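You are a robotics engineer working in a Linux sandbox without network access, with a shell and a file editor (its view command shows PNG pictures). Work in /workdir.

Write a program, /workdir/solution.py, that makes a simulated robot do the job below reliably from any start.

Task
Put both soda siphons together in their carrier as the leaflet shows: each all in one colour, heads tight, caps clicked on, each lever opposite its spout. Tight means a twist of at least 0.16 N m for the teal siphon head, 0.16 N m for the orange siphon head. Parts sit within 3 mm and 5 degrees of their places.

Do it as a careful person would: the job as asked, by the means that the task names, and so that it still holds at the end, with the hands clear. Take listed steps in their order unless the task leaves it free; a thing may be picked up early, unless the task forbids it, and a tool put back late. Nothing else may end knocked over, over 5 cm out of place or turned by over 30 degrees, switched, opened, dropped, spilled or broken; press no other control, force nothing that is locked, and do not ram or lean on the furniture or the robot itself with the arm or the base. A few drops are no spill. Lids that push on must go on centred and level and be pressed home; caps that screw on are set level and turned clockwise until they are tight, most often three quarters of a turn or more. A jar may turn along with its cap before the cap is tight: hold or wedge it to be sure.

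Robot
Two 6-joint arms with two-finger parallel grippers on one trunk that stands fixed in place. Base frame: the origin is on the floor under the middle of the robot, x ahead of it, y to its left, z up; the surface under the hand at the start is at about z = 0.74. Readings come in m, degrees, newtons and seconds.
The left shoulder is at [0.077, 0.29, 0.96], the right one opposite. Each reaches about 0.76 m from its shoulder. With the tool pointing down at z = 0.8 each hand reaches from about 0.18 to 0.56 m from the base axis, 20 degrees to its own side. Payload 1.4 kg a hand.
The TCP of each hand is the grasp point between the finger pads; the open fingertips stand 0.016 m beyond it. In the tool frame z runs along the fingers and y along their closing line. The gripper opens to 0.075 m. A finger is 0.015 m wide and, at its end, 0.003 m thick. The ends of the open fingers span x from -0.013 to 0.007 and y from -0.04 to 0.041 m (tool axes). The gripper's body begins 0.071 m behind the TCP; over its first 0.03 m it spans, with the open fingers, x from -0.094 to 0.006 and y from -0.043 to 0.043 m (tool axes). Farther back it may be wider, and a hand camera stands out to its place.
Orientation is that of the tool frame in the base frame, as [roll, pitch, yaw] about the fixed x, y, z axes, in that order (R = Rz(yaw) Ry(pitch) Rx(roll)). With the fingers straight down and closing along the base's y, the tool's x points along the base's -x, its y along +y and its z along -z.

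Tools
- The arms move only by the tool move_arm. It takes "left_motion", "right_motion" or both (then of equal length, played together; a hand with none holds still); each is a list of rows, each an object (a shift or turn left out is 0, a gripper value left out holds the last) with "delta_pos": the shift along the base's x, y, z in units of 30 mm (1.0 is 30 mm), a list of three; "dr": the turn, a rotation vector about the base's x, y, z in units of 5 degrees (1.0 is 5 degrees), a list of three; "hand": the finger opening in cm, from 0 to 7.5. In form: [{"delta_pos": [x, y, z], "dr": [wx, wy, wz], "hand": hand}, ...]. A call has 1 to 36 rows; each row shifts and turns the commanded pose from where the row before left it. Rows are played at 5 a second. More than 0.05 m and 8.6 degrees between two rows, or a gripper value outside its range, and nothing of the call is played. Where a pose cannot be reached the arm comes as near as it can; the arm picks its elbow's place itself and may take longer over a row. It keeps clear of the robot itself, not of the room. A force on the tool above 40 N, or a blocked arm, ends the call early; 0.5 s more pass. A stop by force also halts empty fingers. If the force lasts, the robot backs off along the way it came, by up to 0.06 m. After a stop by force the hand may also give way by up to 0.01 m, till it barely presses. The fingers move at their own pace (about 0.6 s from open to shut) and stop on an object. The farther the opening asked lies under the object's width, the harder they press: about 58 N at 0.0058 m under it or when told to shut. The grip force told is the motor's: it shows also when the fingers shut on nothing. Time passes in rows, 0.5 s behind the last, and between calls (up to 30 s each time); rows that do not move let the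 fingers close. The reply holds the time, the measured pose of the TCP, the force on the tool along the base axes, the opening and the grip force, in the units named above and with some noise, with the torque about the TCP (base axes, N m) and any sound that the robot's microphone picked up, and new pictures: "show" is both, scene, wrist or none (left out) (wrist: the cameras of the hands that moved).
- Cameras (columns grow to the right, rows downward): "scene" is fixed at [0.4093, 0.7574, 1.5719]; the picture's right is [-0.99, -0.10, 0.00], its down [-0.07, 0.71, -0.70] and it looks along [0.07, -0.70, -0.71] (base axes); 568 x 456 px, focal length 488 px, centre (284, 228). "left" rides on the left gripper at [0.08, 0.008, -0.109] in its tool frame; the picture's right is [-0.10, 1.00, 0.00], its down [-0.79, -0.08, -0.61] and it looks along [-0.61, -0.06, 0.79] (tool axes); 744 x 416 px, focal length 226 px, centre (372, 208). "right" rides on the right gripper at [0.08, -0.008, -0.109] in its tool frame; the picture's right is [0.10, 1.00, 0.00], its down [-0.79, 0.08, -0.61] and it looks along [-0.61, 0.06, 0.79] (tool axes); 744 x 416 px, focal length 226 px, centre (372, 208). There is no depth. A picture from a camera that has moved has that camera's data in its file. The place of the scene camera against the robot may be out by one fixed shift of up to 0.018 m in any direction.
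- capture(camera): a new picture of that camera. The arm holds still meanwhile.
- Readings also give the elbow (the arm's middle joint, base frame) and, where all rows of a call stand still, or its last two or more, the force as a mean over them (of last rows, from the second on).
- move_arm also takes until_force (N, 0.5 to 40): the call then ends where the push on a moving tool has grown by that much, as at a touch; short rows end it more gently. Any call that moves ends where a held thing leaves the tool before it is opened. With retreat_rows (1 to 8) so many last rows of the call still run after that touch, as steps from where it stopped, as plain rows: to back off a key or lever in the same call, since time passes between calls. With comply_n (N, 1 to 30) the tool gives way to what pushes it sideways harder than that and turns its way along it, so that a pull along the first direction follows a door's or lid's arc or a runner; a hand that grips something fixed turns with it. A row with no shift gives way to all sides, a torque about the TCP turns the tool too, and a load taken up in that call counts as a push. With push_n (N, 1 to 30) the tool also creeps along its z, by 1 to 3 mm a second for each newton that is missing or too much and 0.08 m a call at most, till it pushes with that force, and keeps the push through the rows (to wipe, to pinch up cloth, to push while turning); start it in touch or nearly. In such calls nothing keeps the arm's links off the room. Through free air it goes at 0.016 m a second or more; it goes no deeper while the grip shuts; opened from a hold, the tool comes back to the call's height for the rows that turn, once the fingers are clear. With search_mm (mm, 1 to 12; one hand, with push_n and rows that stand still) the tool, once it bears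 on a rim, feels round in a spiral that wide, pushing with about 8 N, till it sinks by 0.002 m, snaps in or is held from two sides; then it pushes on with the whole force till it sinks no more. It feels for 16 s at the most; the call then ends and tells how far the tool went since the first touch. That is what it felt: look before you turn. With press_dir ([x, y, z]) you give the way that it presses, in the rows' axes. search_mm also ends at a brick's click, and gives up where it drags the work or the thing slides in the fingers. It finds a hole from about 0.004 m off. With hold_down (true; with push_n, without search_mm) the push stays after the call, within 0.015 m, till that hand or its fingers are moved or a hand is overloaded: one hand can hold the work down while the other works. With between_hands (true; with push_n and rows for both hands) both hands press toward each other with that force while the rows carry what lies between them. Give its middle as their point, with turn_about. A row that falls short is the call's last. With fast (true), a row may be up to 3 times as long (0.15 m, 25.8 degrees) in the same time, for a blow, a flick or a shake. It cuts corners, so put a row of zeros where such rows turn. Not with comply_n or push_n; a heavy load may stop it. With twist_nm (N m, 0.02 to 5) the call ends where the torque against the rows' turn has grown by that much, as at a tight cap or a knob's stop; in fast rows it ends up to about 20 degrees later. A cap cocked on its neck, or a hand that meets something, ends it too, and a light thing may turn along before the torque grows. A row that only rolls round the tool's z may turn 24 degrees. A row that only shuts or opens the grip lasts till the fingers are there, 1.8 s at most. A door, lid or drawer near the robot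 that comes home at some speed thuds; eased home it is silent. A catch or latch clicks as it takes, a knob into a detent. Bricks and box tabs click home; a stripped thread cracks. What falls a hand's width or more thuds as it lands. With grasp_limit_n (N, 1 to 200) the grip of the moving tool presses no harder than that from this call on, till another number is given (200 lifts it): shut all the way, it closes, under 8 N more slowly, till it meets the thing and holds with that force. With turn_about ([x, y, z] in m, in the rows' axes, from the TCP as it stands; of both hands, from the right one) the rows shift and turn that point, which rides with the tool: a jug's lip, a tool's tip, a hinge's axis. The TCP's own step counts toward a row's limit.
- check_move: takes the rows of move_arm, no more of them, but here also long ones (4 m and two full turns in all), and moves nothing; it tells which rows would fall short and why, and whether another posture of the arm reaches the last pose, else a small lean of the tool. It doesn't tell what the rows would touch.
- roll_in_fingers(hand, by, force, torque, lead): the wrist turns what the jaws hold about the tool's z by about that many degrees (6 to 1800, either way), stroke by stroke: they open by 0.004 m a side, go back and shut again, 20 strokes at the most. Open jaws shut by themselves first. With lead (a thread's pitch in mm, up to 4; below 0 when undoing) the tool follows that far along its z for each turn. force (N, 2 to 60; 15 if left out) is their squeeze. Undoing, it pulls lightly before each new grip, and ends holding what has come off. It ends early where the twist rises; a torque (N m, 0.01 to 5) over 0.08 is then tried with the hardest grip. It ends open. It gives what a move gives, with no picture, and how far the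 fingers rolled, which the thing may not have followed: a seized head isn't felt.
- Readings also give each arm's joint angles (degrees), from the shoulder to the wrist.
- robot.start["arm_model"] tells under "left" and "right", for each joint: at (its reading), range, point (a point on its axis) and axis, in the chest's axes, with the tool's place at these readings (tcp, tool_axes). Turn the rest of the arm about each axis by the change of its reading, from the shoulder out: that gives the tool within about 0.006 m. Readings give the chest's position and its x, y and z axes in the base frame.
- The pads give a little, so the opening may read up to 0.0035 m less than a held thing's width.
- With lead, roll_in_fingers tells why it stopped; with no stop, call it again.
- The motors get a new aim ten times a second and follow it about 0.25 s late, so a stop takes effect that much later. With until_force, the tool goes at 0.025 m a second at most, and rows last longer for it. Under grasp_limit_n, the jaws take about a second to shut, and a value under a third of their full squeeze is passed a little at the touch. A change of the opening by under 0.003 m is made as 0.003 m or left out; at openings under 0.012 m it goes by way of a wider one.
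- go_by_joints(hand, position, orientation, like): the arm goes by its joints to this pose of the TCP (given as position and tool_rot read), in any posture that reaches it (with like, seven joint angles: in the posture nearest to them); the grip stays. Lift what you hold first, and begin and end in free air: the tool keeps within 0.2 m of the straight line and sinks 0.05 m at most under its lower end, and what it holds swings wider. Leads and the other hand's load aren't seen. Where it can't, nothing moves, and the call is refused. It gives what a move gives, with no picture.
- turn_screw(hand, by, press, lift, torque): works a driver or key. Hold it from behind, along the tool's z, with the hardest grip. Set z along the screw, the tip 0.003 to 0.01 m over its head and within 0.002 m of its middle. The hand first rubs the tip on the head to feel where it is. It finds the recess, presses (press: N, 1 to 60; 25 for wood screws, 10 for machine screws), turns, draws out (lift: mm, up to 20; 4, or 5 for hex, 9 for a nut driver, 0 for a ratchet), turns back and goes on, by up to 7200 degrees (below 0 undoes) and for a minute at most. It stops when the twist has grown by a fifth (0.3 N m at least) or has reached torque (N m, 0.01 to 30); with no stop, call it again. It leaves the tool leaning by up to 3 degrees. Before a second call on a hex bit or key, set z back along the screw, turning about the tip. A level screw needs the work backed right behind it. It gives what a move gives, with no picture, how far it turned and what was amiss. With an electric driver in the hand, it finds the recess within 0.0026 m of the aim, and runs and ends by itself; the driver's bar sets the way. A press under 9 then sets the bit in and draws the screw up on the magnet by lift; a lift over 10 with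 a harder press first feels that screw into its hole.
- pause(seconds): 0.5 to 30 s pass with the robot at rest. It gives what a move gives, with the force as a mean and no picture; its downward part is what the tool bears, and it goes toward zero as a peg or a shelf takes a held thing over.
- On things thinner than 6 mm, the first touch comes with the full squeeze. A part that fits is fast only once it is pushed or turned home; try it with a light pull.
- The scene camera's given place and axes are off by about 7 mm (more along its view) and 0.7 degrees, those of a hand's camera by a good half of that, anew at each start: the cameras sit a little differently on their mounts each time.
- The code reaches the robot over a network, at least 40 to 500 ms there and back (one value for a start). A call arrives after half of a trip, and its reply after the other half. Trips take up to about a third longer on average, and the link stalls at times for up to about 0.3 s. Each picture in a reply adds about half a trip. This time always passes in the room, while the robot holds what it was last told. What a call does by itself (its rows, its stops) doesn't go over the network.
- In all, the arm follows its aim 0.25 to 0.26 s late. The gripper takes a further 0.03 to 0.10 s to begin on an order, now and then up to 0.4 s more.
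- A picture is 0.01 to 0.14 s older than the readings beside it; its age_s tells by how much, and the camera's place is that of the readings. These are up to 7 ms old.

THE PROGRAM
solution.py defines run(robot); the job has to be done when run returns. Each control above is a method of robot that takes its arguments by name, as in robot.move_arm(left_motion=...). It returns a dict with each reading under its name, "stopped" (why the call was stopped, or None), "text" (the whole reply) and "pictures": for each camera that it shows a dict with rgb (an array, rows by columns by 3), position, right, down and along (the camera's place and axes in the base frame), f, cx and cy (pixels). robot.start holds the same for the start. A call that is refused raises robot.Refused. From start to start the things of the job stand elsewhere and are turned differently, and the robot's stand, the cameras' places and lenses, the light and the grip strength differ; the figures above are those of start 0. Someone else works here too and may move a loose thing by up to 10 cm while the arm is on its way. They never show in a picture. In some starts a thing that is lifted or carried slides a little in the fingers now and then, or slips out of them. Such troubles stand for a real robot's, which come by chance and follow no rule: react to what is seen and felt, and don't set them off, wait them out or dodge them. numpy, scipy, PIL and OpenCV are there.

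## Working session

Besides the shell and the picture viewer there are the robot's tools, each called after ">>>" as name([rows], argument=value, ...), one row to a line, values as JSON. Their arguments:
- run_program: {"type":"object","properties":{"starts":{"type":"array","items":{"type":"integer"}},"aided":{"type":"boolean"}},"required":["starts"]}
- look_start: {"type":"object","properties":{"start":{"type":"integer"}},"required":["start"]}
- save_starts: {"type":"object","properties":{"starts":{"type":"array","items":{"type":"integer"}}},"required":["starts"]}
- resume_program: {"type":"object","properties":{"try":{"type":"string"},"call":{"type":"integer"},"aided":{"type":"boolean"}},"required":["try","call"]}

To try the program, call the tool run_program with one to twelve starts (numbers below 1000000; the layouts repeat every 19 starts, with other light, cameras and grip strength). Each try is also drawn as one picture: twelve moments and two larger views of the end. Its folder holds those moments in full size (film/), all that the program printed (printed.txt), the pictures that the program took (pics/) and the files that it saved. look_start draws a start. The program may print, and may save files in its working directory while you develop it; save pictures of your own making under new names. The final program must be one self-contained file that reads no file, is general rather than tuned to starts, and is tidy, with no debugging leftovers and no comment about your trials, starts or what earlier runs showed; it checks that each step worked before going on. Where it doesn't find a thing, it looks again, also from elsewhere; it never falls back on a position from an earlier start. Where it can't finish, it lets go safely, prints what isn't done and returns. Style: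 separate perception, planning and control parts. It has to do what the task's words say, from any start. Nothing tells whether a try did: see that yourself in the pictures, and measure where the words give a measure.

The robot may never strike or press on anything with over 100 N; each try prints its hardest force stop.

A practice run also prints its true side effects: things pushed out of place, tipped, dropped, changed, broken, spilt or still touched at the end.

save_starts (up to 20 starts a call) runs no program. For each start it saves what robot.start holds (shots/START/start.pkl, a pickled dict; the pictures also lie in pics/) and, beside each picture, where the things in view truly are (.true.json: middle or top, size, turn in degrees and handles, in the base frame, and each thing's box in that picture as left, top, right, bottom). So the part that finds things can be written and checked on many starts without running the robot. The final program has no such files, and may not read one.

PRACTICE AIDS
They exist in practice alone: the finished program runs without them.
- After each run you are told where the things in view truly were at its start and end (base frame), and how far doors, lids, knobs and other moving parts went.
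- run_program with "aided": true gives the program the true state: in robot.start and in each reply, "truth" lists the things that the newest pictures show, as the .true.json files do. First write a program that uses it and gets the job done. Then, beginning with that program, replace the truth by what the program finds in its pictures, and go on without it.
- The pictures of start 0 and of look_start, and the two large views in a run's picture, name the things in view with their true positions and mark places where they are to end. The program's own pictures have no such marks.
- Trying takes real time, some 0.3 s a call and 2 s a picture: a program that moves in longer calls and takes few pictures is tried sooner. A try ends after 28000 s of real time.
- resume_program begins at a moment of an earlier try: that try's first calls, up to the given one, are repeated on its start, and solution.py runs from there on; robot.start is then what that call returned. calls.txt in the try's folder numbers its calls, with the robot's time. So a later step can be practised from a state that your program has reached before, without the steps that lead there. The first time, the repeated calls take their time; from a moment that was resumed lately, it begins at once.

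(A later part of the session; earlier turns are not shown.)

```bash
cd /workdir && cat src/find.py src/debug.py build.py dev.py l.py
```

```text
# ======================================================================================
# Perception: finding things
# ======================================================================================

TABLE_X, TABLE_WIDTH = (0.17, 0.95), 1.33
HIGHLIGHT = cv2.getStructuringElement(cv2.MORPH_ELLIPSE, (17, 17))  # gaps in a glossy thing's colour, at the scale of matching


class Finder:
    """Looks for things on the table in some views, wherever nothing else is known to be."""

    def __init__(self, world, views):
        self.world, self.views = world, views
        for view in views:
            view.T = view.camera.T

    def uncovered(self, view, thing):
        """255 where the picture shows neither the robot nor another known thing."""
        cover = view.robot_cover.copy()
        for other in self.world.things:
            if other.rides_on(thing) and other.colour not in GREYS:
                cover[view.masks[other.colour] > 127] = 255
            elif other in self.world.known() and other not in (thing, self.world.leaflet):
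                view.paint(cover, other.shape.solids, other.T)
        return 255 - cv2.dilate(cover, np.ones((3, 3), np.uint8))

    @staticmethod
    def match(view, free, thing, T, slack):
        """Slides the silhouette up to `slack` pixels over its colour: the best score, the share in view, the slide."""
        pixels, depths = view.project(carry(T, thing.shape.skin[::7]))
        if not view.shows(pixels, depths).any() or depths.min() < 0.03:
            return 0.0, 0.0, np.zeros(2)
        extent = np.ptp(pixels, axis=0)
        scale = min(3.0, 44 / extent.max())
        corner, size = pixels.min(0) - 6 / scale, (extent * scale).astype(int) + 13
        inside = np.zeros(size[::-1], np.uint8)
        view.paint(inside, [s for s in thing.shape.solids if s.colour == thing.colour], T, corner, scale, 1)
        ring = cv2.dilate(inside, np.ones((7, 7), np.uint8)) - inside
        pad = int(slack * scale) + 1
        warp = np.column_stack([np.eye(2) * scale, (0.5 - corner) * scale - 0.5 + pad])
        mask, free = (cv2.warpAffine(image, warp, tuple(size + 2 * pad)) / np.float32(255) for image in (view.masks[thing.colour], free))
        if thing.colour not in GREYS:
            mask = (mask + cv2.morphologyEx(mask, cv2.MORPH_CLOSE, HIGHLIGHT) * 3) / 4
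        seen = cv2.matchTemplate(free, inside.astype(np.float32), cv2.TM_CCORR)
        scores = cv2.matchTemplate(mask * free, (2.0 * inside - 0.8 * ring).astype(np.float32), cv2.TM_CCORR) - seen
        best, area = np.unravel_index(scores.argmax(), scores.shape), max(1, inside.sum())
        weight = min(1.0, math.sqrt(area) / scale / 20)
        return weight * scores[best] / area, weight * seen[best] / area, (np.array(best[::-1]) - pad) / scale

    def possible(self, view, point):
        leaflet = self.world.leaflet
        back = inverse(leaflet.T)
        return (TABLE_X[0] < point[0] < TABLE_X[1] and -0.06 < point[1] - self.world.table_edge < TABLE_WIDTH
                and not (leaflet.found and leaflet.shape.hides(carry(back, [point]), carry(back, view.T[:3, 3]))[0]))

    def guesses(self, view, free, thing, near):
        """For each patch of the thing's colour and each way to rest, the poses that fit the patch best."""
        patches = cv2.morphologyEx((view.masks[thing.colour] & free > 127).astype(np.uint8), cv2.MORPH_CLOSE, np.ones((3, 3), np.uint8))
        _, _, stats, middles = cv2.connectedComponentsWithStats(patches)
        for (_, _, width, height, area), pixel in zip(stats[1:], middles[1:]):
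            for lean, spins in RESTS[thing.kind][:None if thing.upset else 1]:
                rest = resting(thing.shape, lean, spins[0] if spins else 0)
                spot = view.at_height(pixel, carry(rest, thing.shape.middle)[2])
                span = np.ptp(thing.shape.solids[0].skin, axis=0).mean() * view.f / view.project(spot)[1]
                if area < max(8, 0.1 * span ** 2) or not self.possible(view, spot) or near and norm(spot[:2] - near[0][:2]) > near[1]:
                    continue
                trials = []
                for yaw in range(0, 360, 15) if spins else range(0, 180, 6) if thing.kind in ('carrier', 'stand') else [0]:
                    T = shift(*spot[:2]) @ turn('z', yaw * DEG) @ rest
                    score, _, slide = self.match(view, free, thing, T, max(width, height, span) / 2)
                    trials.append((score, pose(view.at_height(pixel + slide, spot[2]) - spot) @ T))
                trials.sort(key=lambda trial: -trial[0])
                yield from (T for score, T in trials[:4] if score > 0.03)

    def agreement(self, frees, thing, T):
        """How well all the views bear out a pose, from -1 to 1."""
        results = [self.match(view, free, thing, T, 1.5 + 2 * MM * view.f / norm(T[:3, 3] - view.T[:3, 3]))
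                   for view, free in zip(self.views, frees)]
        return sum(result[0] for result in results) / (0.3 + sum(result[1] for result in results))

    def best_pose(self, thing, near=None):
        """The best supported pose on the table, its agreement and the view that gave it; `near` is a point and a radius."""
        frees = [self.uncovered(view, thing) for view in self.views]
        guesses = [(T, view) for view, free in zip(self.views, frees) for T in self.guesses(view, free, thing, near)]
        return max(((T, self.agreement(frees, thing, T), view) for T, view in guesses), key=lambda guess: guess[1], default=(None, -1, None))

    def spin_scores(self, thing, T, spins):
        """How well each of these turns about its own axis puts the spout or lever on edges in the pictures."""
        metal, body = Shape(thing.shape.solids[1:]), Shape(thing.shape.solids[:1])
        others = [(other.shape, other.T, 0) for other in self.world.known() if other is not thing]
        scores = np.zeros(len(spins))
        for view in self.views:
            outlines = [Outline(view, metal, T @ turn('z', spin), 50) for spin in spins]
            drop_hidden(view, outlines, [(body, T, 0), *others, *view.robot_bodies])
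            for k, outline in enumerate(outlines):
                outline.keep(outline.rim)
                if len(outline):
                    sharp = outline.contrast(view, np.arange(-4, 4.1, 0.5))[:, 5:-5].max(1)
                    grey = outline.material(view, np.array([-2.0]))[:, 0]
                    scores[k] += outline.spacing * (np.minimum(sharp / 12, 1) * (0.3 + 0.7 * grey) - 0.5).sum()
        return scores

    def with_spin(self, thing, T):
        """Completes a pose that was found by colour alone; of two ways round, a fixture keeps the nearer."""
        if thing.kind in ('carrier', 'stand'):
            return T @ turn('z', math.pi * (T[:3, 0] @ thing.T[:3, 0] < 0))
        if thing.kind in ROUND:
            return T
        spins = np.arange(0, 360, 8) * DEG
        if abs(T[2, 2]) < 0.5:
            lean = angle_between(T[:3, 2], UP) / DEG
            spins = np.array(min(RESTS[thing.kind], key=lambda rest: abs(rest[0] - lean))[1]) * DEG
            T = T @ turn('z', math.pi - heading(T[2, :2] * [1, -1]))
        return T @ turn('z', spins[self.spin_scores(thing, T, spins).argmax()])

    def leaflet_pose(self):
        """The pose at which the leaflet's rim has light paper inside and something darker outside."""
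        width, height, lean = LEAFLET
        t = np.linspace(0.03, 0.97, 10)[:, None]
        corners = np.array([(0, -width / 2, 0), (0, -width / 2, height), (0, width / 2, height), (0, width / 2, 0)]) * MM
        sides = list(zip(corners, np.roll(corners, -1, 0)))
        rim = np.vstack([a + t * (b - a) for a, b in sides])
        outward = np.repeat([unit(np.cross(b - a, (-1, 0, 0))) for a, b in sides], len(t), 0)
        best, spans = np.array([0.75, 0, 0]), np.array([0.2, 0.5, 40 * DEG])
        for step in (0.02, 0.008, 0.003):
            trials = best + np.array(list(itertools.product(*(np.arange(-s, s + 1e-6, d) for s, d in zip(spans, np.array([1, 1, 4]) * step)))))
            poses = shift(trials[:, 0], trials[:, 1], TABLE) @ turn('z', trials[:, 2]) @ turn('y', lean * DEG)
            scores = np.zeros(len(trials))
            for view in self.views:
                light = cv2.GaussianBlur(view.light, (0, 0), 1.5)
                (inner, depths), (outer, _) = (view.project(carry(poses, rim + sign * step * outward)) for sign in (-0.7, 0.7))
                clear = view.shows(inner, depths) & view.shows(outer, depths) & (sample(view.robot_cover, outer) == 0)
                inner, outer = sample(light, inner), sample(light, outer)
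                scores += (clear * (inner > 110) * (np.clip((inner - outer) / 35, -1, 1) - 0.3)).sum(1) - 0.3 * (clear * (inner <= 110)).sum(1)
            best, spans = trials[scores.argmax()], np.array([2, 2, 8]) * step
        return shift(best[0], best[1], TABLE) @ turn('z', best[2])

    def table_edge(self):
        """The y at which the light table gives way to the dark wall, or None if that isn't in view."""
        ys, xs = np.arange(-0.95, -0.4, 0.004), np.arange(0.26, 0.85, 0.02)
        scores = np.zeros(len(ys))
        for view in self.views:
            strips = np.stack(np.broadcast_arrays(xs, np.append(ys + 0.015, ys - 0.015)[:, None], TABLE), -1)
            pixels, depths = view.project(strips)
            clear = np.logical_and(*np.split(view.shows(pixels, depths) & (sample(view.robot_cover, pixels) == 0), 2))
            inner, outer = np.split(sample(view.rgb, pixels).mean(-1), 2)
            scores += (clear * np.clip((inner - outer) / (inner + 1), -0.4, 0.4)).sum(1) / (0.2 + abs(view.T[1, 3] + 0.6))
        return ys[scores.argmax()] if scores.max() > 3 else None
# ---- development only
import pickle, time, traceback, sys, os, json
np.set_printoptions(precision=2, suppress=True, linewidth=200)
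DEV = json.load(open('/workdir/dev.json'))
class Log:
    f = open('log.txt', 'w', buffering=1); data = open('log.pkl', 'wb'); calls = 0; clock = 0; depth = 0; worker = None; looks = 0
def note(*a): print(f'{Log.calls:4d} {Log.clock:6.1f} ' + '  ' * Log.depth + ' '.join(str(x) for x in a), file=Log.f)
def record(*a): pickle.dump((Log.calls, *a), Log.data); Log.data.flush()
def mmdeg(v): return np.array2string(np.asarray(v) / six(MM, DEG), precision=1, floatmode='fixed')
def snapshot(k):
    w = k.world; frames = [w.cameras['scene'], *w.things, *w.hands.values()]
    return dict(x=w.belief.x.copy(), P=w.belief.P.copy(), balances=w.balances, edge=w.table_edge,
                things=[dict(local=t.local, parent=None if t.parent is None else frames.index(t.parent), found=t.found, missed=t.missed, upset=t.upset, play=t.play) for t in w.things],
                steps=[(st.tries, {n: v for n, v in st.action.args[0].__dict__.items() if not isinstance(v, (Thing, Joint))}, w.things.index(getattr(st.action.args[0], 'part', w.carrier))) for st in getattr(k, 'all_steps', [])],
                cams={n: c.local for n, c in w.cameras.items()},
                hands={s: dict(reading=h.reading, causes=h.causes, gap=h.gap, last_way=h.last_way) for s, h in w.hands.items()},
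                arms={h.side: {n: np.copy(v) if isinstance(v, np.ndarray) else v for n, v in a.__dict__.items() if n not in ('robot', 'world', 'hand')} for h, a in k.arms.items()})
def restore(k, s):
    w = k.world; frames = [w.cameras['scene'], *w.things, *w.hands.values()]
    w.belief.x, w.belief.P, w.balances = s['x'].copy(), s['P'].copy(), s['balances']
    w.table_edge = s.get('edge', -0.7)
    for t, d in zip(w.things, s['things']):
        t.__dict__.update(d); t.parent = None if d['parent'] is None else frames[d['parent']]
    for n, c in w.cameras.items(): c.local = s['cams'][n]
    for st, (tries, d, i) in zip(k.steps() if s.get('steps') else [], s.get('steps', [])):
        st.tries = tries; st.action.args[0].__dict__.update(d)
        if hasattr(st.action.args[0], 'part'): st.action.args[0].part = w.things[i]
    for n, h in w.hands.items():
        h.__dict__.update(s['hands'][n]); k.arms[h].__dict__.update(s['arms'][n])
def records(run):
    f = open(f'/workdir/runs/{run}/log.pkl', 'rb')
    while True:
        try: yield pickle.load(f)
        except Exception: return
class Spy:
    def __init__(s, robot): s.robot, s.start, s.Refused, s.truth = robot, robot.start, robot.Refused, None
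    def __getattr__(s, name):
        def call(**k):
            out = getattr(s.robot, name)(**k)
            Log.calls += 1; Log.clock = out.get('clock', Log.clock); s.truth = out.get('truth', s.truth)
            extra = [l for l in out['text'].split('\n') if l and not l.startswith(('left_', 'right_', 'chest', 'clock', 'left joints', 'right joints', 'stops so far'))]
            extra = [l for l in extra if not l.startswith('truth')]
            if extra and name != 'capture': note('  TEXT', extra)
            record('call', name, k, {n: v for n, v in out.items() if n != 'pictures'})
            return out
        return call
def traced(cls, name, say=lambda *a, **k: '', after=None):
    f = getattr(cls, name)
    def g(*a, **k):
        s = say(*a, **k)
        if s is not None: note(name, s)
        Log.depth += s is not None
        try: r = f(*a, **k)
        except Setback as e:
            if not hasattr(e, 'told'): e.told = 1; note('SETBACK', e)
            raise
        finally: Log.depth -= s is not None
        if after: after(r, *a, **k)
        return r
    setattr(cls, name, g)
def legsay(k, part, leg): return f'{part.name} {leg.hand.side} lean {math.degrees(math.acos(-leg.grasp[2, 2])):.0f} at {leg.place[:3, 3]} q {np.round(leg.hand.readings_for(leg.tool) / DEG)}'
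_view_of = World.view_of
def view_of(w, name, picture):
    v = _view_of(w, name, picture); v.picture = picture; return v
World.view_of = view_of
_track = World.track
def track(w, view):
    before = snapshot(Log.worker); c0 = view.camera.T; T0 = {t: inverse(c0) @ t.T for t in w.known()}
    r = _track(w, view)
    record('look', view.name, before, w.belief.x.copy(), {**view.picture, 'rgb': cv2.imencode('.png', view.picture['rgb'])[1]})
    c1 = view.camera.T
    jump = lambda t: norm(carry(T0[t], t.shape.middle) - carry(inverse(c1), t.middle)) / MM
    note('look', view.name, 'cam', '%.1fmm %.2fdeg' % (norm(c1[:3, 3] - c0[:3, 3]) / MM, norm(rotation_vector(c1 @ inverse(c0))) / DEG),
         ' '.join(f'{t.colour[0]}{t.kind}:{s.length:.0f}/{10 * min(s.coloured, .94):.0f}{10 * min(s.edged, .94):.0f}' + (f'^{jump(t):.1f}' if jump(t) > 1 else '') for t, s in r.items() if s.length > 25),
         *[f'MISSED:{t.name}' for t in w.known() if t.missed])
    return r
World.track = track
_run, _pulse = Arm.run, Arm.pulse
def run_(a, path, *x, **k):
    q0 = a.hand.reading; leads = a.leads.copy(); _run(a, path, *x, **k)
    record('run', a.hand.side, q0, path, a.hand.reading, leads, a.burden)
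    note('run', a.hand.side, len(path), 'rows miss', np.round((a.hand.reading - path[-1]) / DEG, 1), mmdeg(mismatch(forward(path[-1]), forward(a.hand.reading))))
def pulse_(a, turns):
    q0 = a.hand.reading; kicks = a.kicks.copy(); _pulse(a, turns)
    record('pulse', a.hand.side, q0, turns, a.hand.reading, kicks, a.leads.copy(), a.burden)
    if DEV.get('pulses'): note('pulse', turns / DEG, '->', (a.hand.reading - q0) / DEG)
Arm.run, Arm.pulse = run_, pulse_
_trim = Arm.trim
def trim_(a, tool, tolerance, point=None, axes=np.eye(3), **k):
    n = Log.calls; held = np.zeros(3) if point is None else carry(inverse(a.hand.T), point)
    e = lambda: mmdeg(a.error(tool, carry(a.hand.T, held), tolerance, axes)[0] * tolerance)
    e0 = e(); r = _trim(a, tool, tolerance, point, axes, **k); note('trim', Log.calls - n, 'calls', e0, '->', e(), r); return r
Arm.trim = trim_
traced(Arm, 'fingers', lambda *a, **k: None, lambda r, a, *x, **k: note('fingers', x, f'{a.hand.gap / MM:.1f}'))
traced(Handler, 'take', legsay); traced(Handler, 'set_down', legsay); traced(Handler, 'recover'); traced(Handler, 'put_aside')
traced(Scout, 'search', lambda k, t: t.name); traced(Scout, 'park', lambda k, h: h.side); traced(Scout, 'survey', after=lambda r, k: compare(k))
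traced(Scout, 'watch', lambda k, h, *a, **kw: h.side, lambda r, k, h, p, **kw: note('watching', r, 'from', (h.camera.T[:3, 3] - p.mean(0)) / MM))
traced(Finder, 'best_pose', lambda *a: None, lambda r, f, t, *a: note('find', t.name, f'{r[1]:.2f}', None if r[0] is None else r[0][:3, 3]))
traced(Fitter, 'look_at_joint', lambda *a: None, lambda r, k, h, j, *a: note('OFFSET', mmdeg(j.offset()), '+-', mmdeg(j.part.doubt(j.base, j.part.T[:3, 3]))))
traced(Fitter, 'line_up', lambda k, h, j, *a: f'{h.side} q {np.round(h.reading / DEG)}')
traced(Fitter, 'enter', lambda *a: '', lambda r, k, h, j, *a: note('entered', mmdeg(j.offset())))
traced(Fitter, 'push_home', lambda *a: '', lambda r, k, h, j, *a: note('home', mmdeg(j.offset())))
traced(Fitter, 'confirm', lambda *a: '', lambda r, k, j, *a: note('confirmed', mmdeg(j.offset()), [(t['centre'], t['tilt'], t['yaw'], t['foot_top_z'][0]) for t in k.robot.truth or [] if t['name'].endswith(j.part.kind) and norm(np.array(t['centre'][:2]) - j.part.T[:2, 3]) < 0.045]))
traced(Assembler, 'stroke', lambda *a: None, lambda r, k, t, s, angle, push: note('STROKE', f'{angle / DEG:.0f} push {push} Mz {r:.2f} turned {t.turned / DEG:.0f} height {t.height() / MM:.1f} spin {heading(t.head.T[:2, 0]) / DEG:.0f}', yaws(k, t.head.colour)))
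traced(Assembler, 'sweep_for', lambda *a: None, lambda s, *a: note('sweep', s.hand.side, s.first / DEG, s.last / DEG))
_check_spin = Fitter.check_spin
def check_spin(k, t, n):
    T = t.T; _check_spin(k, t, n); d = heading((inverse(T) @ t.T)[:2, 0]) / DEG
    if abs(d) > 1: note('RESPUN', t.name, round(d))
Fitter.check_spin = check_spin
def yaws(k, colour): return [(t['name'].split()[-1], t['yaw'], t['foot_top_z'][0]) for t in k.robot.truth or [] if t['name'] in (colour + ' siphon head', colour + ' siphon bottle')]
def compare(k): note('FOUND', f'edge {k.world.table_edge:.3f} vs {k.world.carrier.T[1, 3] - 0.64:.3f}', *[f'{t.colour[0]}{t.kind}' + (np.array2string(t.middle[:2], precision=3) if t.found else '??') for t in k.world.things])
_steps = Assembler.steps
def steps_(k):
    if not hasattr(k, 'all_steps'): k.all_steps = _steps(k)
    return k.all_steps
Assembler.steps = steps_
_attempt = Assembler.attempt
def attempt_(k, action, recovering):
    f = getattr(action, 'func', action); a = getattr(action, 'args', ()); what = a and (getattr(a[0], 'part', None) or a[0].head)
    name = f.__name__ + (' ' + what.name if what else '')
    if f.__name__ == 'g': name = 'survey'
    if name == 'survey' and DEV.get('resume'): return True
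    record('step', name, snapshot(k)); note('STEP', name)
    if DEV.get('stop') and DEV['stop'].replace('_', ' ') in name: raise SystemExit
    Log.depth = 1; r = _attempt(k, action, recovering); Log.depth = 0; Log.last = name
    Log.setbacks = getattr(Log, 'setbacks', 0) + (not r)
    if Log.setbacks >= int(DEV.get('setbacks', 99)): raise SystemExit
    return r
Assembler.attempt = attempt_
_init = Scout.__init__
def init_(k, robot):
    Log.worker = k; _init(k, robot)
Scout.__init__ = init_
def resumed(robot):
    """The assembler as it was at that call of that run."""
    name, call = DEV['resume'].split(':'); call = int(call); start = snap = None
    for r in records(name):
        if r[1] == 'start': start = r[2]
        if r[0] <= call and r[1] in ('look', 'step', 'mark'): snap = r[3] if r[1] == 'look' else r[-1]; at = r[0]
    now, robot.start = robot.start, start; record('start', start)
    k = Assembler(robot); restore(k, snap); Log.calls, Log.clock = call, now['clock']; robot.truth = now.get('truth')
    note('RESUMED', name, call, 'snapshot of', at, [np.round((h.joints_in(now) - h.reading) / DEG, 1) for h in k.arms])
    return k
def mark(k, label=''): note('MARK', label); record('mark', label, snapshot(k))
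def truth(k, *names):
    for t in k.robot.truth or []:
        if any(n in t['name'] for n in names): note('TRUTH', t['name'], t['centre'], 'yaw', t['yaw'], 'tilt', t['tilt'], t['foot_top_z'], {n: v for n, v in t.items() if n not in ('name', 'centre', 'yaw', 'tilt', 'foot_top_z', 'size')})
_main = run
def run(robot):
    t0 = time.time(); robot = Spy(robot); note('BEGIN', time.strftime('%X'))
    try:
        if DEV.get('resume'): k = resumed(robot)
        else: record('start', robot.start); k = None
        if DEV.get('script'): exec(open('/workdir/' + DEV['script']).read(), globals()); script(k or Assembler(robot))
        elif k: k.work()
        else: _main(robot)
    except SystemExit: pass
    except Exception:
        s = traceback.format_exc(); note(s); print(s[-200:])
    note('END', time.strftime('%X'))
    print(f'{getattr(Log, "last", 0)}: {Log.calls} calls, {Log.clock:.0f} s, real {time.time() - t0:.0f} s, cpu {time.process_time():.0f} s, {__import__("resource").getrusage(0).ru_maxrss // 1024} MB')
import sys,json
N='geometry shapes parts view world find plan control job'.split()
final=sys.argv[1:]==['final']
if not final:
    N.append('debug');json.dump({a.split('=')[0]:a.split('=')[1] for a in sys.argv[1:]},open('/workdir/dev.json','w'))
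open('/workdir/solution.py','w').write('\n\n'.join(open(f'/workdir/src/{n}.py').read() for n in N))
import pickle,sys,json,os,time,glob
for _n in 'geometry shapes parts view world find plan control job'.split():
    exec(compile(open(f'/workdir/src/{_n}.py').read(),f'/workdir/src/{_n}.py','exec'))
_s=open('/workdir/src/debug.py').read()
exec(_s[_s.index('def mmdeg'):_s.index('class Spy')])
from PIL import Image,ImageDraw
np.set_printoptions(precision=2,suppress=True,linewidth=170)
def draw(view,items,sc=2,crop=None,rot=True,block=(),label=None,count=400):
    im=Image.fromarray(np.clip(view.rgb,0,255).astype(np.uint8))
    l,t,r,b=[int(v) for v in (crop if crop is not None else (0,0,*view.size))]
    im=im.crop((l,t,r,b)).resize((int((r-l)*sc),int((b-t)*sc)),Image.BICUBIC);d=ImageDraw.Draw(im)
    os_=[Outline(view,s,T,count=count) for s,T in items]
    if os_: drop_hidden(view,os_,[(s,T,0) for s,T in list(items)+list(block)])
    for o in os_:
        for u,rim in zip(o.pixels,o.rim):
            x,y=(u+0.5-[l,t])*sc
            d.rectangle((x-.5,y-.5,x+.5,y+.5),fill=(0,255,0) if rim else (0,120,255))
    im=im.rotate(180) if rot else im
    if label is not None: ImageDraw.Draw(im).text((3,3),str(label),fill=(255,255,0))
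    return im
def grid(ims,cols,fn='/workdir/v/a.png'):
    w=max(i.width for i in ims);h=max(i.height for i in ims)
    M=Image.new('RGB',(w*cols,h*((len(ims)+cols-1)//cols)))
    for k,i in enumerate(ims): M.paste(i,(k%cols*w,k//cols*h))
    M.save(fn)
def around(view,X,r):
    u,z=view.project(np.array(X));k=r*view.f/z
    return (u[0]-k,u[1]-k,u[0]+k,u[1]+k),k
def loadpic(png):
    j=json.load(open(png[:-4]+'.json'));j['rgb']=np.array(Image.open(png).convert('RGB'));return j
def truth_poses(tr):
    out=[]
    for t in tr:
        n=t['name'].split();kind=n[-1];col=n[0] if n[0] in('teal','orange') else None
        c=np.array(t['centre']);yaw=t['yaw']*DEG
        if kind=='leaflet': T=pose([c[0],c[1],TABLE])@turn('z',yaw+math.pi/2)@shift(x=-0.0965)
        elif kind=='carrier': T=pose([c[0],c[1],TABLE])@turn('z',yaw+math.pi/2)
        elif kind=='cap': T=pose([c[0],c[1],TABLE])@turn('z',yaw-math.pi/2)@shift(x=0.015)
        elif kind=='head': T=pose(c)@turn('z',yaw-math.pi/2)@turn('y',math.pi/2)@turn('z',70*DEG)@shift(-0.0155,0,-0.028)
        else: T=pose([c[0],c[1],t['foot_top_z'][0]])@turn('z',yaw)
        out.append((kind,col,T))
    return out
def seed(w,tr,sig=1.0):
    for kind,col,T in truth_poses(tr):
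        t=next(t for t in w.things if t.kind==kind and not t.found and col in(None,t.colour))
        if kind=='carrier': w.table_edge=T[1,3]-0.64
        t.reset(T,Thing.SLIDES*sig*(6 if kind in('head','cap') else 1),Thing.SLIDES)
def show(w,v,sc=1,crop=None,label=None,marks=True):
    v.T=v.camera.T
    return draw(v,[(t.shape,t.T) for t in w.known()] if marks else [],sc,crop,v.name!='scene',[(s,T) for s,T,m in w.robot_bodies(v)],label)
def zoom(w,v,X,r,size=400,label=None,marks=True):
    v.T=v.camera.T;c,k=around(v,X,r);c=[int(x) for x in c];c[2]=c[0]+int(2*k);c[3]=c[1]+int(2*k)
    return show(w,v,size/int(2*k),c,label,marks)
class Stub:
    Refused=ValueError
    def __init__(s,start): s.start=start
class Run:
    """looks: call -> (name, snapshot before, x after, file)"""
    def __init__(s,run):
        run=sorted(glob.glob(f'/workdir/runs/{run}*'))[0].split('/')[-1]
        s.name=run;s.R=list(records(run));s.k=Assembler(Stub(s.R[0][2]));s.w=s.k.world
        s.looks=[r for r in s.R if r[1]=='look']
        s.calls={r[0]:r for r in s.R if r[1]=='call'}
    def at(s,call,after=True,name=None):
        r=[r for r in s.looks if r[0]<=call and name in(None,r[2])][-1]
        restore(s.k,r[3])
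        if after: s.w.belief.x=r[4].copy()
        p=dict(r[5]);p['rgb']=cv2.imdecode(p['rgb'],1)
        v=s.w.view_of(r[2],p);v.call=r[0];return v
    def thing(s,name,i=0): return [t for t in s.w.things if name in t.name][i]
"""l.py run first last [width] [regex]: log lines, compact"""
import sys,glob,re
f=sorted(glob.glob(f'/workdir/runs/{sys.argv[1]}*'))[0]+'/log.txt';W=int(sys.argv[4]) if len(sys.argv)>4 else 150
for l in open(f):
    m=re.match(r'\s*(\d+)\s+([\d.]+) +(.*)',l)
    if m and int(sys.argv[2])<=int(m[1])<=int(sys.argv[3]) and (len(sys.argv)<6 or re.search(sys.argv[5],m[3])):
        t=re.sub(r'\s+',' ',m[3]).replace('[ ','[').replace('-0.0','0').replace('0.0 ','0 ')
        t=re.sub(r'^run (\w)\w+ (\d+) rows miss \[.*?\]',r'run \1 \2',t);t=re.sub(r'^look (\w)\w+ cam',r'look \1',t)
        print(m[1],t[:W])
```

```bash
cd /workdir && cat src/geometry.py src/view.py
```

```text
"""Puts two soda siphons together in their carrier, step by step as the leaflet shows.

Models      rigid poses, the arms' kinematics, and the shapes of the parts and the hands
Perception  one joint estimate of the things' poses and the arms' errors, fitted to every picture
Planning    grasps, places to take hold anew, viewpoints and free paths
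Control     moves that allow for soft, sticking joints
The job     the leaflet's steps, each checked before the next

Lengths are in metres (outlines of shapes in millimetres) and angles in radians.
"""
import functools
import itertools
import math

import cv2
import numpy as np
from scipy import ndimage
from scipy.linalg import block_diag
from scipy.sparse.csgraph import dijkstra
from scipy.spatial import ConvexHull
from scipy.spatial.transform import Rotation

MM, DEG = 0.001, math.pi / 180
UP = np.array([0.0, 0.0, 1.0])
TABLE = 0.74
norm = np.linalg.norm


# ======================================================================================
# Models: poses
# ======================================================================================

def unit(v):
    return np.asarray(v, float) / (norm(v, axis=-1, keepdims=True) + 1e-12)


def wrap(angle):
    return (angle + math.pi) % (2 * math.pi) - math.pi


def pose(p=(0, 0, 0), R=np.eye(3)):
    """A 4 x 4 pose, or an array of them."""
    T = np.zeros(np.broadcast_shapes(np.shape(p)[:-1], np.shape(R)[:-2]) + (4, 4))
    T[..., :3, :3], T[..., :3, 3], T[..., 3, 3] = R, p, 1
    return T


def shift(x=0.0, y=0.0, z=0.0):
    return pose(np.stack(np.broadcast_arrays(x, y, z), -1))


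def turn(axis, angle):
    """The pose that turns about the 'x', 'y' or 'z' axis."""
    i, j = {'x': (1, 2), 'y': (2, 0), 'z': (0, 1)}[axis]
    T = np.tile(np.eye(4), np.shape(angle) + (1, 1))
    T[..., i, i] = T[..., j, j] = np.cos(angle)
    T[..., j, i], T[..., i, j] = np.sin(angle), -np.sin(angle)
    return T


def inverse(T):
    R = np.swapaxes(T[..., :3, :3], -1, -2)
    return pose(-(R @ T[..., :3, 3:])[..., 0], R)


def carry(T, points):
    """One point or a list of points, moved by one pose or by each of an array of poses."""
    points = np.asarray(points, float)
    return points @ np.swapaxes(T[..., :3, :3], -1, -2) + (T[..., None, :3, 3] if points.ndim > 1 else T[..., :3, 3])


def displacement(twist):
    return pose(twist[:3], Rotation.from_rotvec(twist[3:]).as_matrix())


def rotation_vector(T):
    return Rotation.from_matrix(T[..., :3, :3]).as_rotvec()


def adjoint(T):
    """Takes a twist (shift, turn) from the frame T to the frame that T is given in."""
    A = np.zeros((6, 6))
    A[:3, :3] = A[3:, 3:] = T[:3, :3]
    A[:3, 3:] = np.cross(T[:3, 3], T[:3, :3].T).T
    return A


def about(point, T):
    """The motion T, made about a point instead of the origin."""
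    return pose(point) @ T @ pose(-np.asarray(point))


def along(a, b):
    """A pose at a whose z axis points to b."""
    z = unit(np.subtract(b, a))
    x = unit(np.cross([0, 1, 0] if abs(z[1]) < 0.9 else [1, 0, 0], z))
    return pose(a, np.column_stack([x, np.cross(z, x), z]))


def between(A, B, fractions):
    """Poses on the straight way from A to B."""
    t = np.asarray(fractions, float)[:, None]
    R = Rotation.from_rotvec(t * rotation_vector(B @ inverse(A))).as_matrix() @ A[:3, :3]
    return pose(A[:3, 3] * (1 - t) + B[:3, 3] * t, R)


def mismatch(A, B):
    """The shift and the turn that take the pose A to B."""
    return np.concatenate([B[..., :3, 3] - A[..., :3, 3], rotation_vector(B @ inverse(A))], -1)


def heading(v):
    return math.atan2(v[1], v[0])


def angle_between(a, b):
    return math.acos(np.clip(unit(a) @ unit(b), -1, 1))


# ======================================================================================
# Models: kinematics of one arm, in the frame of its foot
# ======================================================================================

FEET = {'left': (0.06, 0.3, 0.96), 'right': (0.06, -0.3, 0.96)}
SHOULDER, UPPER_ARM, FOREARM, WRIST = 0.02, 0.264, (0.245, 0.06), 0.074
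WRIST_TO_TOOL = turn('y', math.pi) @ shift(0.044, 0, 0.1663)
JOINT_LOW = np.array([-140, -88, 28, -88, -88, -118]) * DEG
JOINT_HIGH = np.array([140, 118, 175, 88, 88, 118]) * DEG


def tool_pose(point, bearing, tilt, roll=0.0):
    """The fingers lean by `tilt` from straight down toward `bearing` and are rolled about themselves."""
    return pose(point) @ turn('z', bearing) @ turn('y', math.pi - np.asarray(tilt)) @ turn('z', roll)


def joint_frames(q):
    """The frames of the six joints and, last, of the tool."""
    q = np.moveaxis(q, -1, 0)
    steps = [turn('z', q[0]), shift(x=SHOULDER) @ turn('y', q[1]), shift(z=UPPER_ARM) @ turn('y', q[2] - math.pi / 2),
             shift(FOREARM[0], 0, FOREARM[1]) @ turn('y', q[3] - math.pi / 2), shift(z=-WRIST) @ turn('x', q[4]),
             turn('z', q[5]), WRIST_TO_TOOL]
    return np.stack(list(itertools.accumulate(steps, np.matmul)), -3)


def forward(q):
    return joint_frames(q)[..., 6, :, :]


def joint_axes(frames):
    return frames[range(6), :3, [2, 1, 1, 1, 0, 2]]


def joint_twists(frames, point):
    """How a point on the tool shifts and turns for each joint's turn, as columns."""
    axes = joint_axes(frames)
    return np.hstack([np.cross(axes, point - frames[:6, :3, 3]), axes]).T


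def joints_for(T):
    """The joint angles that put the tool at T, or NaN where it is out of reach."""
    W = T @ inverse(WRIST_TO_TOOL)
    x, y, z = np.moveaxis(W[..., :3, 3], -1, 0)
    yaw = np.arctan2(y, x)
    c, s = np.cos(yaw)[..., None], np.sin(yaw)[..., None]
    ahead, aside = c * W[..., 0, :3] + s * W[..., 1, :3], c * W[..., 1, :3] - s * W[..., 0, :3]
    pitch = np.arctan2(ahead[..., 2], W[..., 2, 2])
    r, h = np.hypot(x, y) - SHOULDER + WRIST * np.sin(pitch), z + WRIST * np.cos(pitch)
    fore = math.hypot(*FOREARM)
    cosine = (r * r + h * h - UPPER_ARM ** 2 - fore ** 2) / (2 * UPPER_ARM * fore)
    bend = np.arccos(np.where(abs(cosine) <= 1, cosine, np.nan))
    shoulder = np.arctan2(r, h) - np.arctan2(fore * np.sin(bend), UPPER_ARM + fore * cosine)
    elbow = bend + math.pi / 2 - math.atan2(*FOREARM)
    return np.stack([yaw, shoulder, elbow, wrap(pitch + math.pi - shoulder - elbow),
                     -np.arcsin(aside[..., 2].clip(-1, 1)), np.arctan2(aside[..., 0], aside[..., 1])], -1)


def weight_torques(q):
    """About what the arm's own weight puts on each joint, in N m."""
    frames = joint_frames(q)
    at = frames[:, :3, 3]
    middles = np.array([at[0], (at[1] + at[2]) / 2, (at[2] + at[3]) / 2, (at[3] + at[4]) / 2, at[4],
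                        carry(frames[6], (-0.039, 0, -0.086))])
    weights = np.outer([0, 1.3, 1.0, 0.45, 0.35, 0.6], -9.81 * UP)
    return np.array([axis @ np.cross(middles[j:] - at[j], weights[j:]).sum(0) for j, axis in enumerate(joint_axes(frames))])
# ======================================================================================
# Perception: pictures
# ======================================================================================

GREYS = ('white', 'steel')
# The hues and the saturations of the coloured materials: lowest, highest, and how softly each range ends.
TINTS = {'teal': ((160, 198, 8), (0.3, 9, 0.15)), 'red': ((-10, 12, 4), (0.33, 9, 0.15)),
         'orange': ((12, 28, 4), (0.55, 9, 0.12)), 'brown': ((15, 28, 4), (0.28, 0.6, 0.1)),
         'wood': ((27, 62, 4), (0.2, 0.68, 0.1)), 'brass': ((29, 55, 4), (0.35, 9, 0.15))}


def band(x, low, high, soft):
    return np.clip(np.minimum(x - low, high - x) / soft + 0.5, 0, 1)


def sample(image, pixels):
    pixels = pixels.astype(np.float32)
    return cv2.remap(image, pixels[..., 0], pixels[..., 1], cv2.INTER_LINEAR, borderMode=cv2.BORDER_REPLICATE).astype(np.float32)


def grey_balance(picture):
    """The colour cast of a camera."""
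    rgb = cv2.GaussianBlur(np.asarray(picture['rgb'], np.float32), (0, 0), 0.7)
    top, low = rgb.max(2), rgb.min(2)
    greys = np.vstack([rgb[(top - low < 0.3 * top) & (top > 100) & (top < 245)], np.ones(3)])
    return np.median(greys / greys.mean(1, keepdims=True), 0).astype(np.float32)


def camera_pose(picture):
    axes = np.column_stack([picture[name] for name in ('right', 'down', 'along')])
    return pose(picture['position'], Rotation.from_matrix(axes).as_matrix())


class View:
    """One picture, with masks from 0 to 255 for how much its pixels look like each material, and its camera's pose T."""

    def __init__(self, name, picture, camera, balance):
        self.name, self.camera, self.T, self.robot_cover = name, camera, camera.T, None
        self.f, self.centre = picture['f'], np.array([picture['cx'], picture['cy']]) - 0.5
        self.rgb = np.asarray(picture['rgb'], np.uint8)
        self.size = np.array(self.rgb.shape[1::-1])
        smooth = cv2.GaussianBlur(self.rgb.astype(np.float32), (0, 0), 0.7) / balance
        hue, sat, val = cv2.split(cv2.cvtColor(smooth, cv2.COLOR_RGB2HSV))
        hue = (hue + 60) % 360 - 60
        warm_hue = hue - np.clip(val - 140, 0, 130) * 0.07  # warm colours turn yellow where they are bright
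        masks = {colour: band(hue if colour in ('teal', 'red') else warm_hue, *hues) * band(sat, *sats) * band(sat * val, 12, 999, 8)
                 for colour, (hues, sats) in TINTS.items()}
        masks['steel'] = band(sat, -1, 0.25, 0.1) * band(val, 0, 999, 30)
        masks['white'] = masks['steel'] * band(val, 70, 999, 30)
        masks['black'] = band(val, -99, 100, 30) * band(sat * val, -99, 16, 8)
        self.masks = {colour: (255 * mask).astype(np.uint8) for colour, mask in masks.items()}
        self.light = np.minimum(val * (sat < 0.3), 255).astype(np.uint8)

    def project(self, points):
        """Pixels and depths of points."""
        P = (points - self.T[:3, 3]) @ self.T[:3, :3]
        return self.centre + self.f * P[..., :2] / np.maximum(P[..., 2:], 1e-3), P[..., 2]

    def shows(self, pixels, depths, margin=3):
        return (depths > 0.02) & (pixels > margin).all(-1) & (pixels < self.size - 1 - margin).all(-1)

    def at_height(self, pixel, z):
        """The point at height z that lies behind a pixel."""
        ray = self.T[:3, :3] @ np.append((pixel - self.centre) / self.f, 1)
        return self.T[:3, 3] + ray * (z - self.T[2, 3]) / min(ray[2], -1e-3)

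    def paint(self, image, solids, T, corner=(0, 0), scale=1, value=255):
        """Draws the silhouettes of solids into an image that starts at the pixel `corner`."""
        for piece in (piece for solid in solids for piece in solid.pieces):
            pixels, depths = self.project(carry(T, piece))
            if (depths > 0.02).sum() > 2:
                pixels = ((pixels[depths > 0.02] + 0.5 - corner) * scale - 0.5).clip(-9999, 9999)
                cv2.fillConvexPoly(image, cv2.convexHull((pixels * 16).astype(np.int32)), value, cv2.LINE_8, 4)


class Outline:
    """Points on those edges of a shape that face a view, with their normals in the picture."""

    def __init__(self, view, shape, T, count=200):
        a, b, n1, n2 = shape.edges
        sight = unit(carry(inverse(T), view.T[:3, 3]) - (a + b) / 2)
        facing1, facing2 = (n1 * sight).sum(1), (n2 * sight).sum(1)
        rim = (facing1 > 0) != (facing2 > 0)
        edges = np.nonzero(rim | (np.minimum(facing1, facing2) > 0.15) & ((n1 * n2).sum(1) < 0.5))[0]
        (first, z1), (last, z2) = view.project(carry(T, a[edges])), view.project(carry(T, b[edges]))
        lengths = norm(last - first, axis=1) * (view.shows(first, z1, -9) & view.shows(last, z2, -9))
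        ends = np.cumsum(lengths)
        self.spacing = max(1.5, lengths.sum() / count)
        stations = np.arange(self.spacing / 2, lengths.sum(), self.spacing)
        k = np.searchsorted(ends, stations)
        t, edges = ((stations - ends[k]) / lengths[k] + 1)[:, None], edges[k]
        self.local = a[edges] * (1 - t) + b[edges] * t
        self.lifted = carry(T, self.local + 0.8 * MM * unit(n1[edges] + n2[edges]))
        self.pixels, depths = view.project(carry(T, self.local))
        self.normals = unit((last - first)[k][:, ::-1] * [1, -1])
        self.normals *= np.where(((view.project(self.lifted)[0] - self.pixels) * self.normals).sum(1) < 0, -1, 1)[:, None]
        self.rim, self.colours = rim[edges], shape.colours[edges]
        self.deep = 0.7 * np.minimum(norm(self.local[:, :2], axis=1), 0.025) * view.f / np.maximum(depths, 0.02)
        self.keep(view.shows(self.pixels, depths))

    def __len__(self):
        return len(self.local)

    def keep(self, chosen):
        for name in ('local', 'lifted', 'pixels', 'normals', 'rim', 'colours', 'deep'):
            setattr(self, name, getattr(self, name)[chosen])

    def slopes(self, view, T):
        """How far the points have moved along their normals, and how they move on with a twist of the shape."""
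        points = carry(T, self.local)
        pixels, depths = view.project(points)
        gain = np.column_stack([self.normals * view.f, ((view.centre - pixels) * self.normals).sum(1)])
        gain = gain / np.maximum(depths, 0.02)[:, None] @ view.T[:3, :3].T
        return ((pixels - self.pixels) * self.normals).sum(1), np.hstack([gain, np.cross(points, gain)])

    def across(self, offsets):
        return self.pixels[:, None] + self.normals[:, None] * offsets[..., None]

    def material(self, view, offsets):
        """How much the picture looks like the shape's own material at offsets along the normals."""
        pixels = self.across(offsets)
        found = np.zeros(pixels.shape[:2], np.float32)
        for colour in set(self.colours):
            found[self.colours == colour] = sample(view.masks[colour], pixels[self.colours == colour]) / 255
        return found

    def within(self, view, offsets):
        """The same just inside these offsets or, as rims mirror other colours, well inside them."""
        near = np.maximum(self.material(view, offsets - 1.5), self.material(view, offsets - 2.5))
        return np.maximum(near, 0.6 * self.material(view, offsets - self.deep[:, None]))

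    def contrast(self, view, offsets):
        """How sharply the colour changes across the outline, at evenly spaced offsets."""
        tangents = self.normals[:, None, ::-1] * [1, -1]
        strips = sum(sample(view.rgb, self.across(offsets) + tangents * t) for t in (-1, 0, 1)) / 3
        change = 2 * ndimage.gaussian_filter1d(strips, 1.3, axis=1, order=1, mode='nearest')
        grey = change.mean(2, keepdims=True)
        return np.sqrt(((change - grey) ** 2).sum(2) + 0.5 * grey[..., 0] ** 2)

    def seek_colour(self, view, reach):
        """Offsets to where the material ends, within each point's reach in pixels, and how clear they are."""
        offsets = np.arange(-int(reach.max()) - 5, int(reach.max()) + 6.0)
        drop = ndimage.correlate1d(self.material(view, offsets), np.array([1, 1, 1, 0, -1, -1, -1]) / 3, mode='nearest')
        drop *= np.minimum(ndimage.maximum_filter1d(self.contrast(view, offsets), 5) / 12, 1)
        best = (drop * nearness(offsets, reach)).argmax(1)
        clear = drop[np.arange(len(self)), best] * self.rim * ~np.isin(self.colours, GREYS)
        return offsets[best], np.where(clear > 0.4, clear, 0)

    def seek_edge(self, view, reach):
        """Offsets, to a fraction of a pixel, to the sharpest change of colour within reach, and how clear they are."""
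        offsets = np.arange(-int(reach.max()) - 4, int(reach.max()) + 4.1, 0.5)
        size, within, without = self.contrast(view, offsets), self.within(view, offsets), self.material(view, offsets + 2)
        peak = (size >= np.roll(size, 1, 1)) & (size > np.roll(size, -1, 1))
        worth = np.sqrt(size) * peak * (0.15 + within) * (1 - 0.4 * without) * nearness(offsets, reach)
        i, best = np.arange(len(self)), worth.argmax(1).clip(1, len(offsets) - 2)
        left, middle, right = size[i, best - 1], size[i, best], size[i, best + 1]
        found = offsets[best] + 0.25 * (right - left) / np.maximum(2 * middle - left - right, 1e-6)
        clear = np.clip((middle - 2.5) / 8, 0, 1) * (worth[i, best] > 0) * (within[i, best] > 0.3)
        return np.where(clear > 0, found, 0), clear


def nearness(offsets, reach):
    t = offsets / reach[:, None]
    return np.exp(-0.85 * t * t) * (abs(t) <= 1)


def drop_hidden(view, outlines, bodies):
    """Takes those points out of the outlines that one of the (shape, pose, margin) bodies hides."""
    points = np.vstack([np.zeros((0, 3))] + [outline.lifted for outline in outlines])
    seen = np.ones(len(points), bool)
    for shape, T, margin in bodies:
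        back = inverse(T)
        seen[seen] = ~shape.hides(carry(back, points[seen]), carry(back, view.T[:3, 3]), margin)
    for outline, own in zip(outlines, np.split(seen, np.cumsum([len(outline) for outline in outlines]))):
        outline.keep(own)
```

```bash
cd /workdir && python3 l.py 026_start20 0 2000 170 'STEP|SETBACK|STROKE|sweep|RESPUN|confirmed' | sed -n 1,120p
```

```text
0 STEP survey
24 STEP fit teal bottle
55 confirmed [0.7 -0.2 0.1 0.3 -1.1 0.0] [([0.598, 0.232, 0.829], 0, 84.0, 0.752)]
55 STEP fit orange bottle
88 confirmed [0.6 -0.4 0.5 0 0.4 0] [([0.601, 0.108, 0.829], 0, -44.0, 0.752)]
88 STEP fit red seal
117 confirmed [-0.2 -0.2 -0.2 0 0.3 0.0] [([0.598, 0.232, 0.908], 0, -130.0, 0.9)]
117 STEP fit red seal
151 confirmed [-0.5 -1.0 -0.1 0.1 0.1 0] [([0.6, 0.106, 0.908], 0, 138.0, 0.9)]
151 STEP fit white tube
206 confirmed [0.1 -0.1 -0.2 0.1 0.1 0] [([0.6, 0.232, 0.856], 0, -60.0, 0.785)]
206 STEP fit white tube
273 confirmed [0 -0.1 -0.3 0.4 0.2 0] [([0.602, 0.109, 0.856], 0, -81.0, 0.785)]
273 STEP fit teal head
314 confirmed [-1.2 0.8 -0.5 1.4 0.3 0] [([0.609, 0.244, 0.934], 0, 148.0, 0.906)]
314 STEP tighten teal head
314 sweep left 50 -65.0
321 STROKE 115 push 8 Mz 0.10 turned 115 height 152.8 spin -55 [('bottle', 77.0, 0.752), ('head', 34.0, 0.905)]
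329 STROKE 115 push 8 Mz 0.09 turned 230 height 150.6 spin -173 [('bottle', 73.0, 0.752), ('head', -88.0, 0.904)]
337 STROKE 115 push 8 Mz 0.10 turned 344 height 149.6 spin 69 [('bottle', 71.0, 0.752), ('head', 158.0, 0.903)]
344 STROKE 115 push 8 Mz 0.10 turned 459 height 148.5 spin -43 [('bottle', 69.0, 0.752), ('head', 48.0, 0.902)]
351 STROKE 115 push 8 Mz 0.09 turned 573 height 148.2 spin -157 [('bottle', 63.0, 0.752), ('head', -66.0, 0.901)]
358 STROKE 115 push 8 Mz 0.09 turned 688 height 147.0 spin 90 [('bottle', 57.0, 0.752), ('head', -179.0, 0.9)]
364 STROKE 115 push 8 Mz 0.09 turned 802 height 145.9 spin -29 [('bottle', 50.0, 0.752), ('head', 67.0, 0.899)]
371 STROKE 115 push 20 Mz 0.11 turned 917 height 145.0 spin -145 [('bottle', 48.0, 0.752), ('head', -44.0, 0.899)]
378 STROKE 115 push 20 Mz 0.10 turned 1031 height 144.9 spin 99 [('bottle', 47.0, 0.752), ('head', -154.0, 0.898)]
385 STROKE 115 push 20 Mz 0.18 turned 1146 height 144.8 spin 0 [('bottle', 29.0, 0.752), ('head', 93.0, 0.897)]
392 STROKE 115 push 20 Mz 0.20 turned 1261 height 144.6 spin -114 [('bottle', -84.0, 0.752), ('head', -21.0, 0.897)]
393 STEP face_front teal head
393 sweep left 50 -65.0
401 STROKE 72 push 2 Mz 0.14 turned 1333 height 144.8 spin 179 [('bottle', -156.0, 0.752), ('head', -93.0, 0.897)]
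415 STEP fit orange head
455 confirmed [-0.9 1.1 0.3 -0.1 0.2 0.0] [([0.6, 0.122, 0.934], 0, 179.0, 0.906)]
455 STEP tighten orange head
456 sweep left 35.0 -55.0
464 STROKE 90 push 8 Mz 0.11 turned 90 height 153.4 spin -3 [('bottle', -52.0, 0.752), ('head', 89.0, 0.905)]
471 STROKE 90 push 8 Mz 0.10 turned 181 height 152.2 spin -92 [('bottle', -55.0, 0.752), ('head', -1.0, 0.905)]
479 STROKE 90 push 8 Mz 0.11 turned 271 height 151.7 spin 180 [('bottle', -58.0, 0.752), ('head', -91.0, 0.904)]
486 STROKE 90 push 8 Mz 0.08 turned 360 height 150 spin 91 [('bottle', -58.0, 0.752), ('head', -165.0, 0.903)]
493 STROKE 90 push 8 Mz 0.11 turned 449 height 149.3 spin 5 [('bottle', -66.0, 0.752), ('head', 104.0, 0.902)]
500 STROKE 90 push 8 Mz 0.10 turned 540 height 148.7 spin -86 [('bottle', -70.0, 0.752), ('head', 13.0, 0.902)]
507 STROKE 90 push 8 Mz 0.09 turned 629 height 147.7 spin -160 [('bottle', -73.0, 0.752), ('head', -75.0, 0.901)]
515 STROKE 90 push 8 Mz 0.12 turned 718 height 146.6 spin 106 [('bottle', -78.0, 0.752), ('head', -165.0, 0.9)]
522 STROKE 90 push 8 Mz 0.07 turned 808 height 146.3 spin 14 [('bottle', -82.0, 0.752), ('head', 105.0, 0.9)]
529 STROKE 90 push 20 Mz 0.11 turned 898 height 146.0 spin -103 [('bottle', -88.0, 0.752), ('head', 13.0, 0.899)]
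536 STROKE 90 push 20 Mz 0.09 turned 988 height 145.0 spin -176 [('bottle', -92.0, 0.752), ('head', -77.0, 0.898)]
542 STROKE 90 push 20 Mz 0.08 turned 1077 height 145.0 spin 95 [('bottle', -95.0, 0.752), ('head', -166.0, 0.898)]
549 STROKE 90 push 20 Mz 0.20 turned 1166 height 144.4 spin 14 [('bottle', -119.0, 0.752), ('head', 105.0, 0.897)]
556 STROKE 90 push 20 Mz 0.24 turned 1255 height 144.4 spin -53 [('bottle', 151.0, 0.752), ('head', 15.0, 0.897)]
557 STEP face_front orange head
557 sweep left 35.0 -50.0
565 STROKE 85 push 2 Mz 0.15 turned 1340 height 144.7 spin -134 [('bottle', 65.0, 0.752), ('head', -71.0, 0.897)]
575 STROKE 32 push 2 Mz 0.10 turned 1371 height 144.6 spin 179 [('bottle', 33.0, 0.752), ('head', -103.0, 0.897)]
601 RESPUN orange head 132
606 STROKE 85 push 2 Mz 0.10 turned 1445 height 144.5 spin -141 [('bottle', -40.0, 0.752), ('head', -176.0, 0.897)]
609 RESPUN orange head -126
614 STROKE 85 push 2 Mz 0.14 turned 1529 height 144.6 spin 9 [('bottle', -124.0, 0.752), ('head', 100.0, 0.897)]
623 STROKE 85 push 2 Mz 0.10 turned 1612 height 144.7 spin -73 [('bottle', 153.0, 0.752), ('head', 17.0, 0.897)]
631 STROKE 85 push 2 Mz 0.13 turned 1696 height 144.8 spin -135 [('bottle', 66.0, 0.752), ('head', -71.0, 0.897)]
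634 RESPUN orange head -18
641 STROKE 14 push 2 Mz 0.10 turned 1709 height 144.7 spin 180 [('bottle', 67.0, 0.752), ('head', -69.0, 0.897)]
669 STEP fit brass pin
685 STEP fit brass pin
714 confirmed [0.2 -0.4 -0.2 0.4 0.4 0] [([0.602, 0.233, 0.949], 0, -48.0, 0.933)]
714 STEP fit brass pin
753 confirmed [0.3 0 -0.4 -0.4 -0.3 0] [([0.6, 0.108, 0.949], 0, -67.0, 0.933)]
753 STEP fit teal cap
786 confirmed [0 0 -0.1 0 0 0.6] [([0.615, 0.233, 0.957], 0, -92.0, 0.943)]
786 STEP fit orange cap
821 confirmed [-0.3 0.2 -0.1 -0.1 -0.2 1.6] [([0.614, 0.109, 0.957], 0, -85.0, 0.943)]
821 STEP leave
```

```bash
cd /workdir; ls runs/026_start20; cat runs/026_start20/printed.txt | tail -30
```

```text
calls.txt
film
film.png
log.pkl
log.txt
pics
printed.txt
solution.py
Setback: the teal bottle isn't where it was
leave: 822 calls, 1276 s, real 3010 s, cpu 85 s, 340 MB
```

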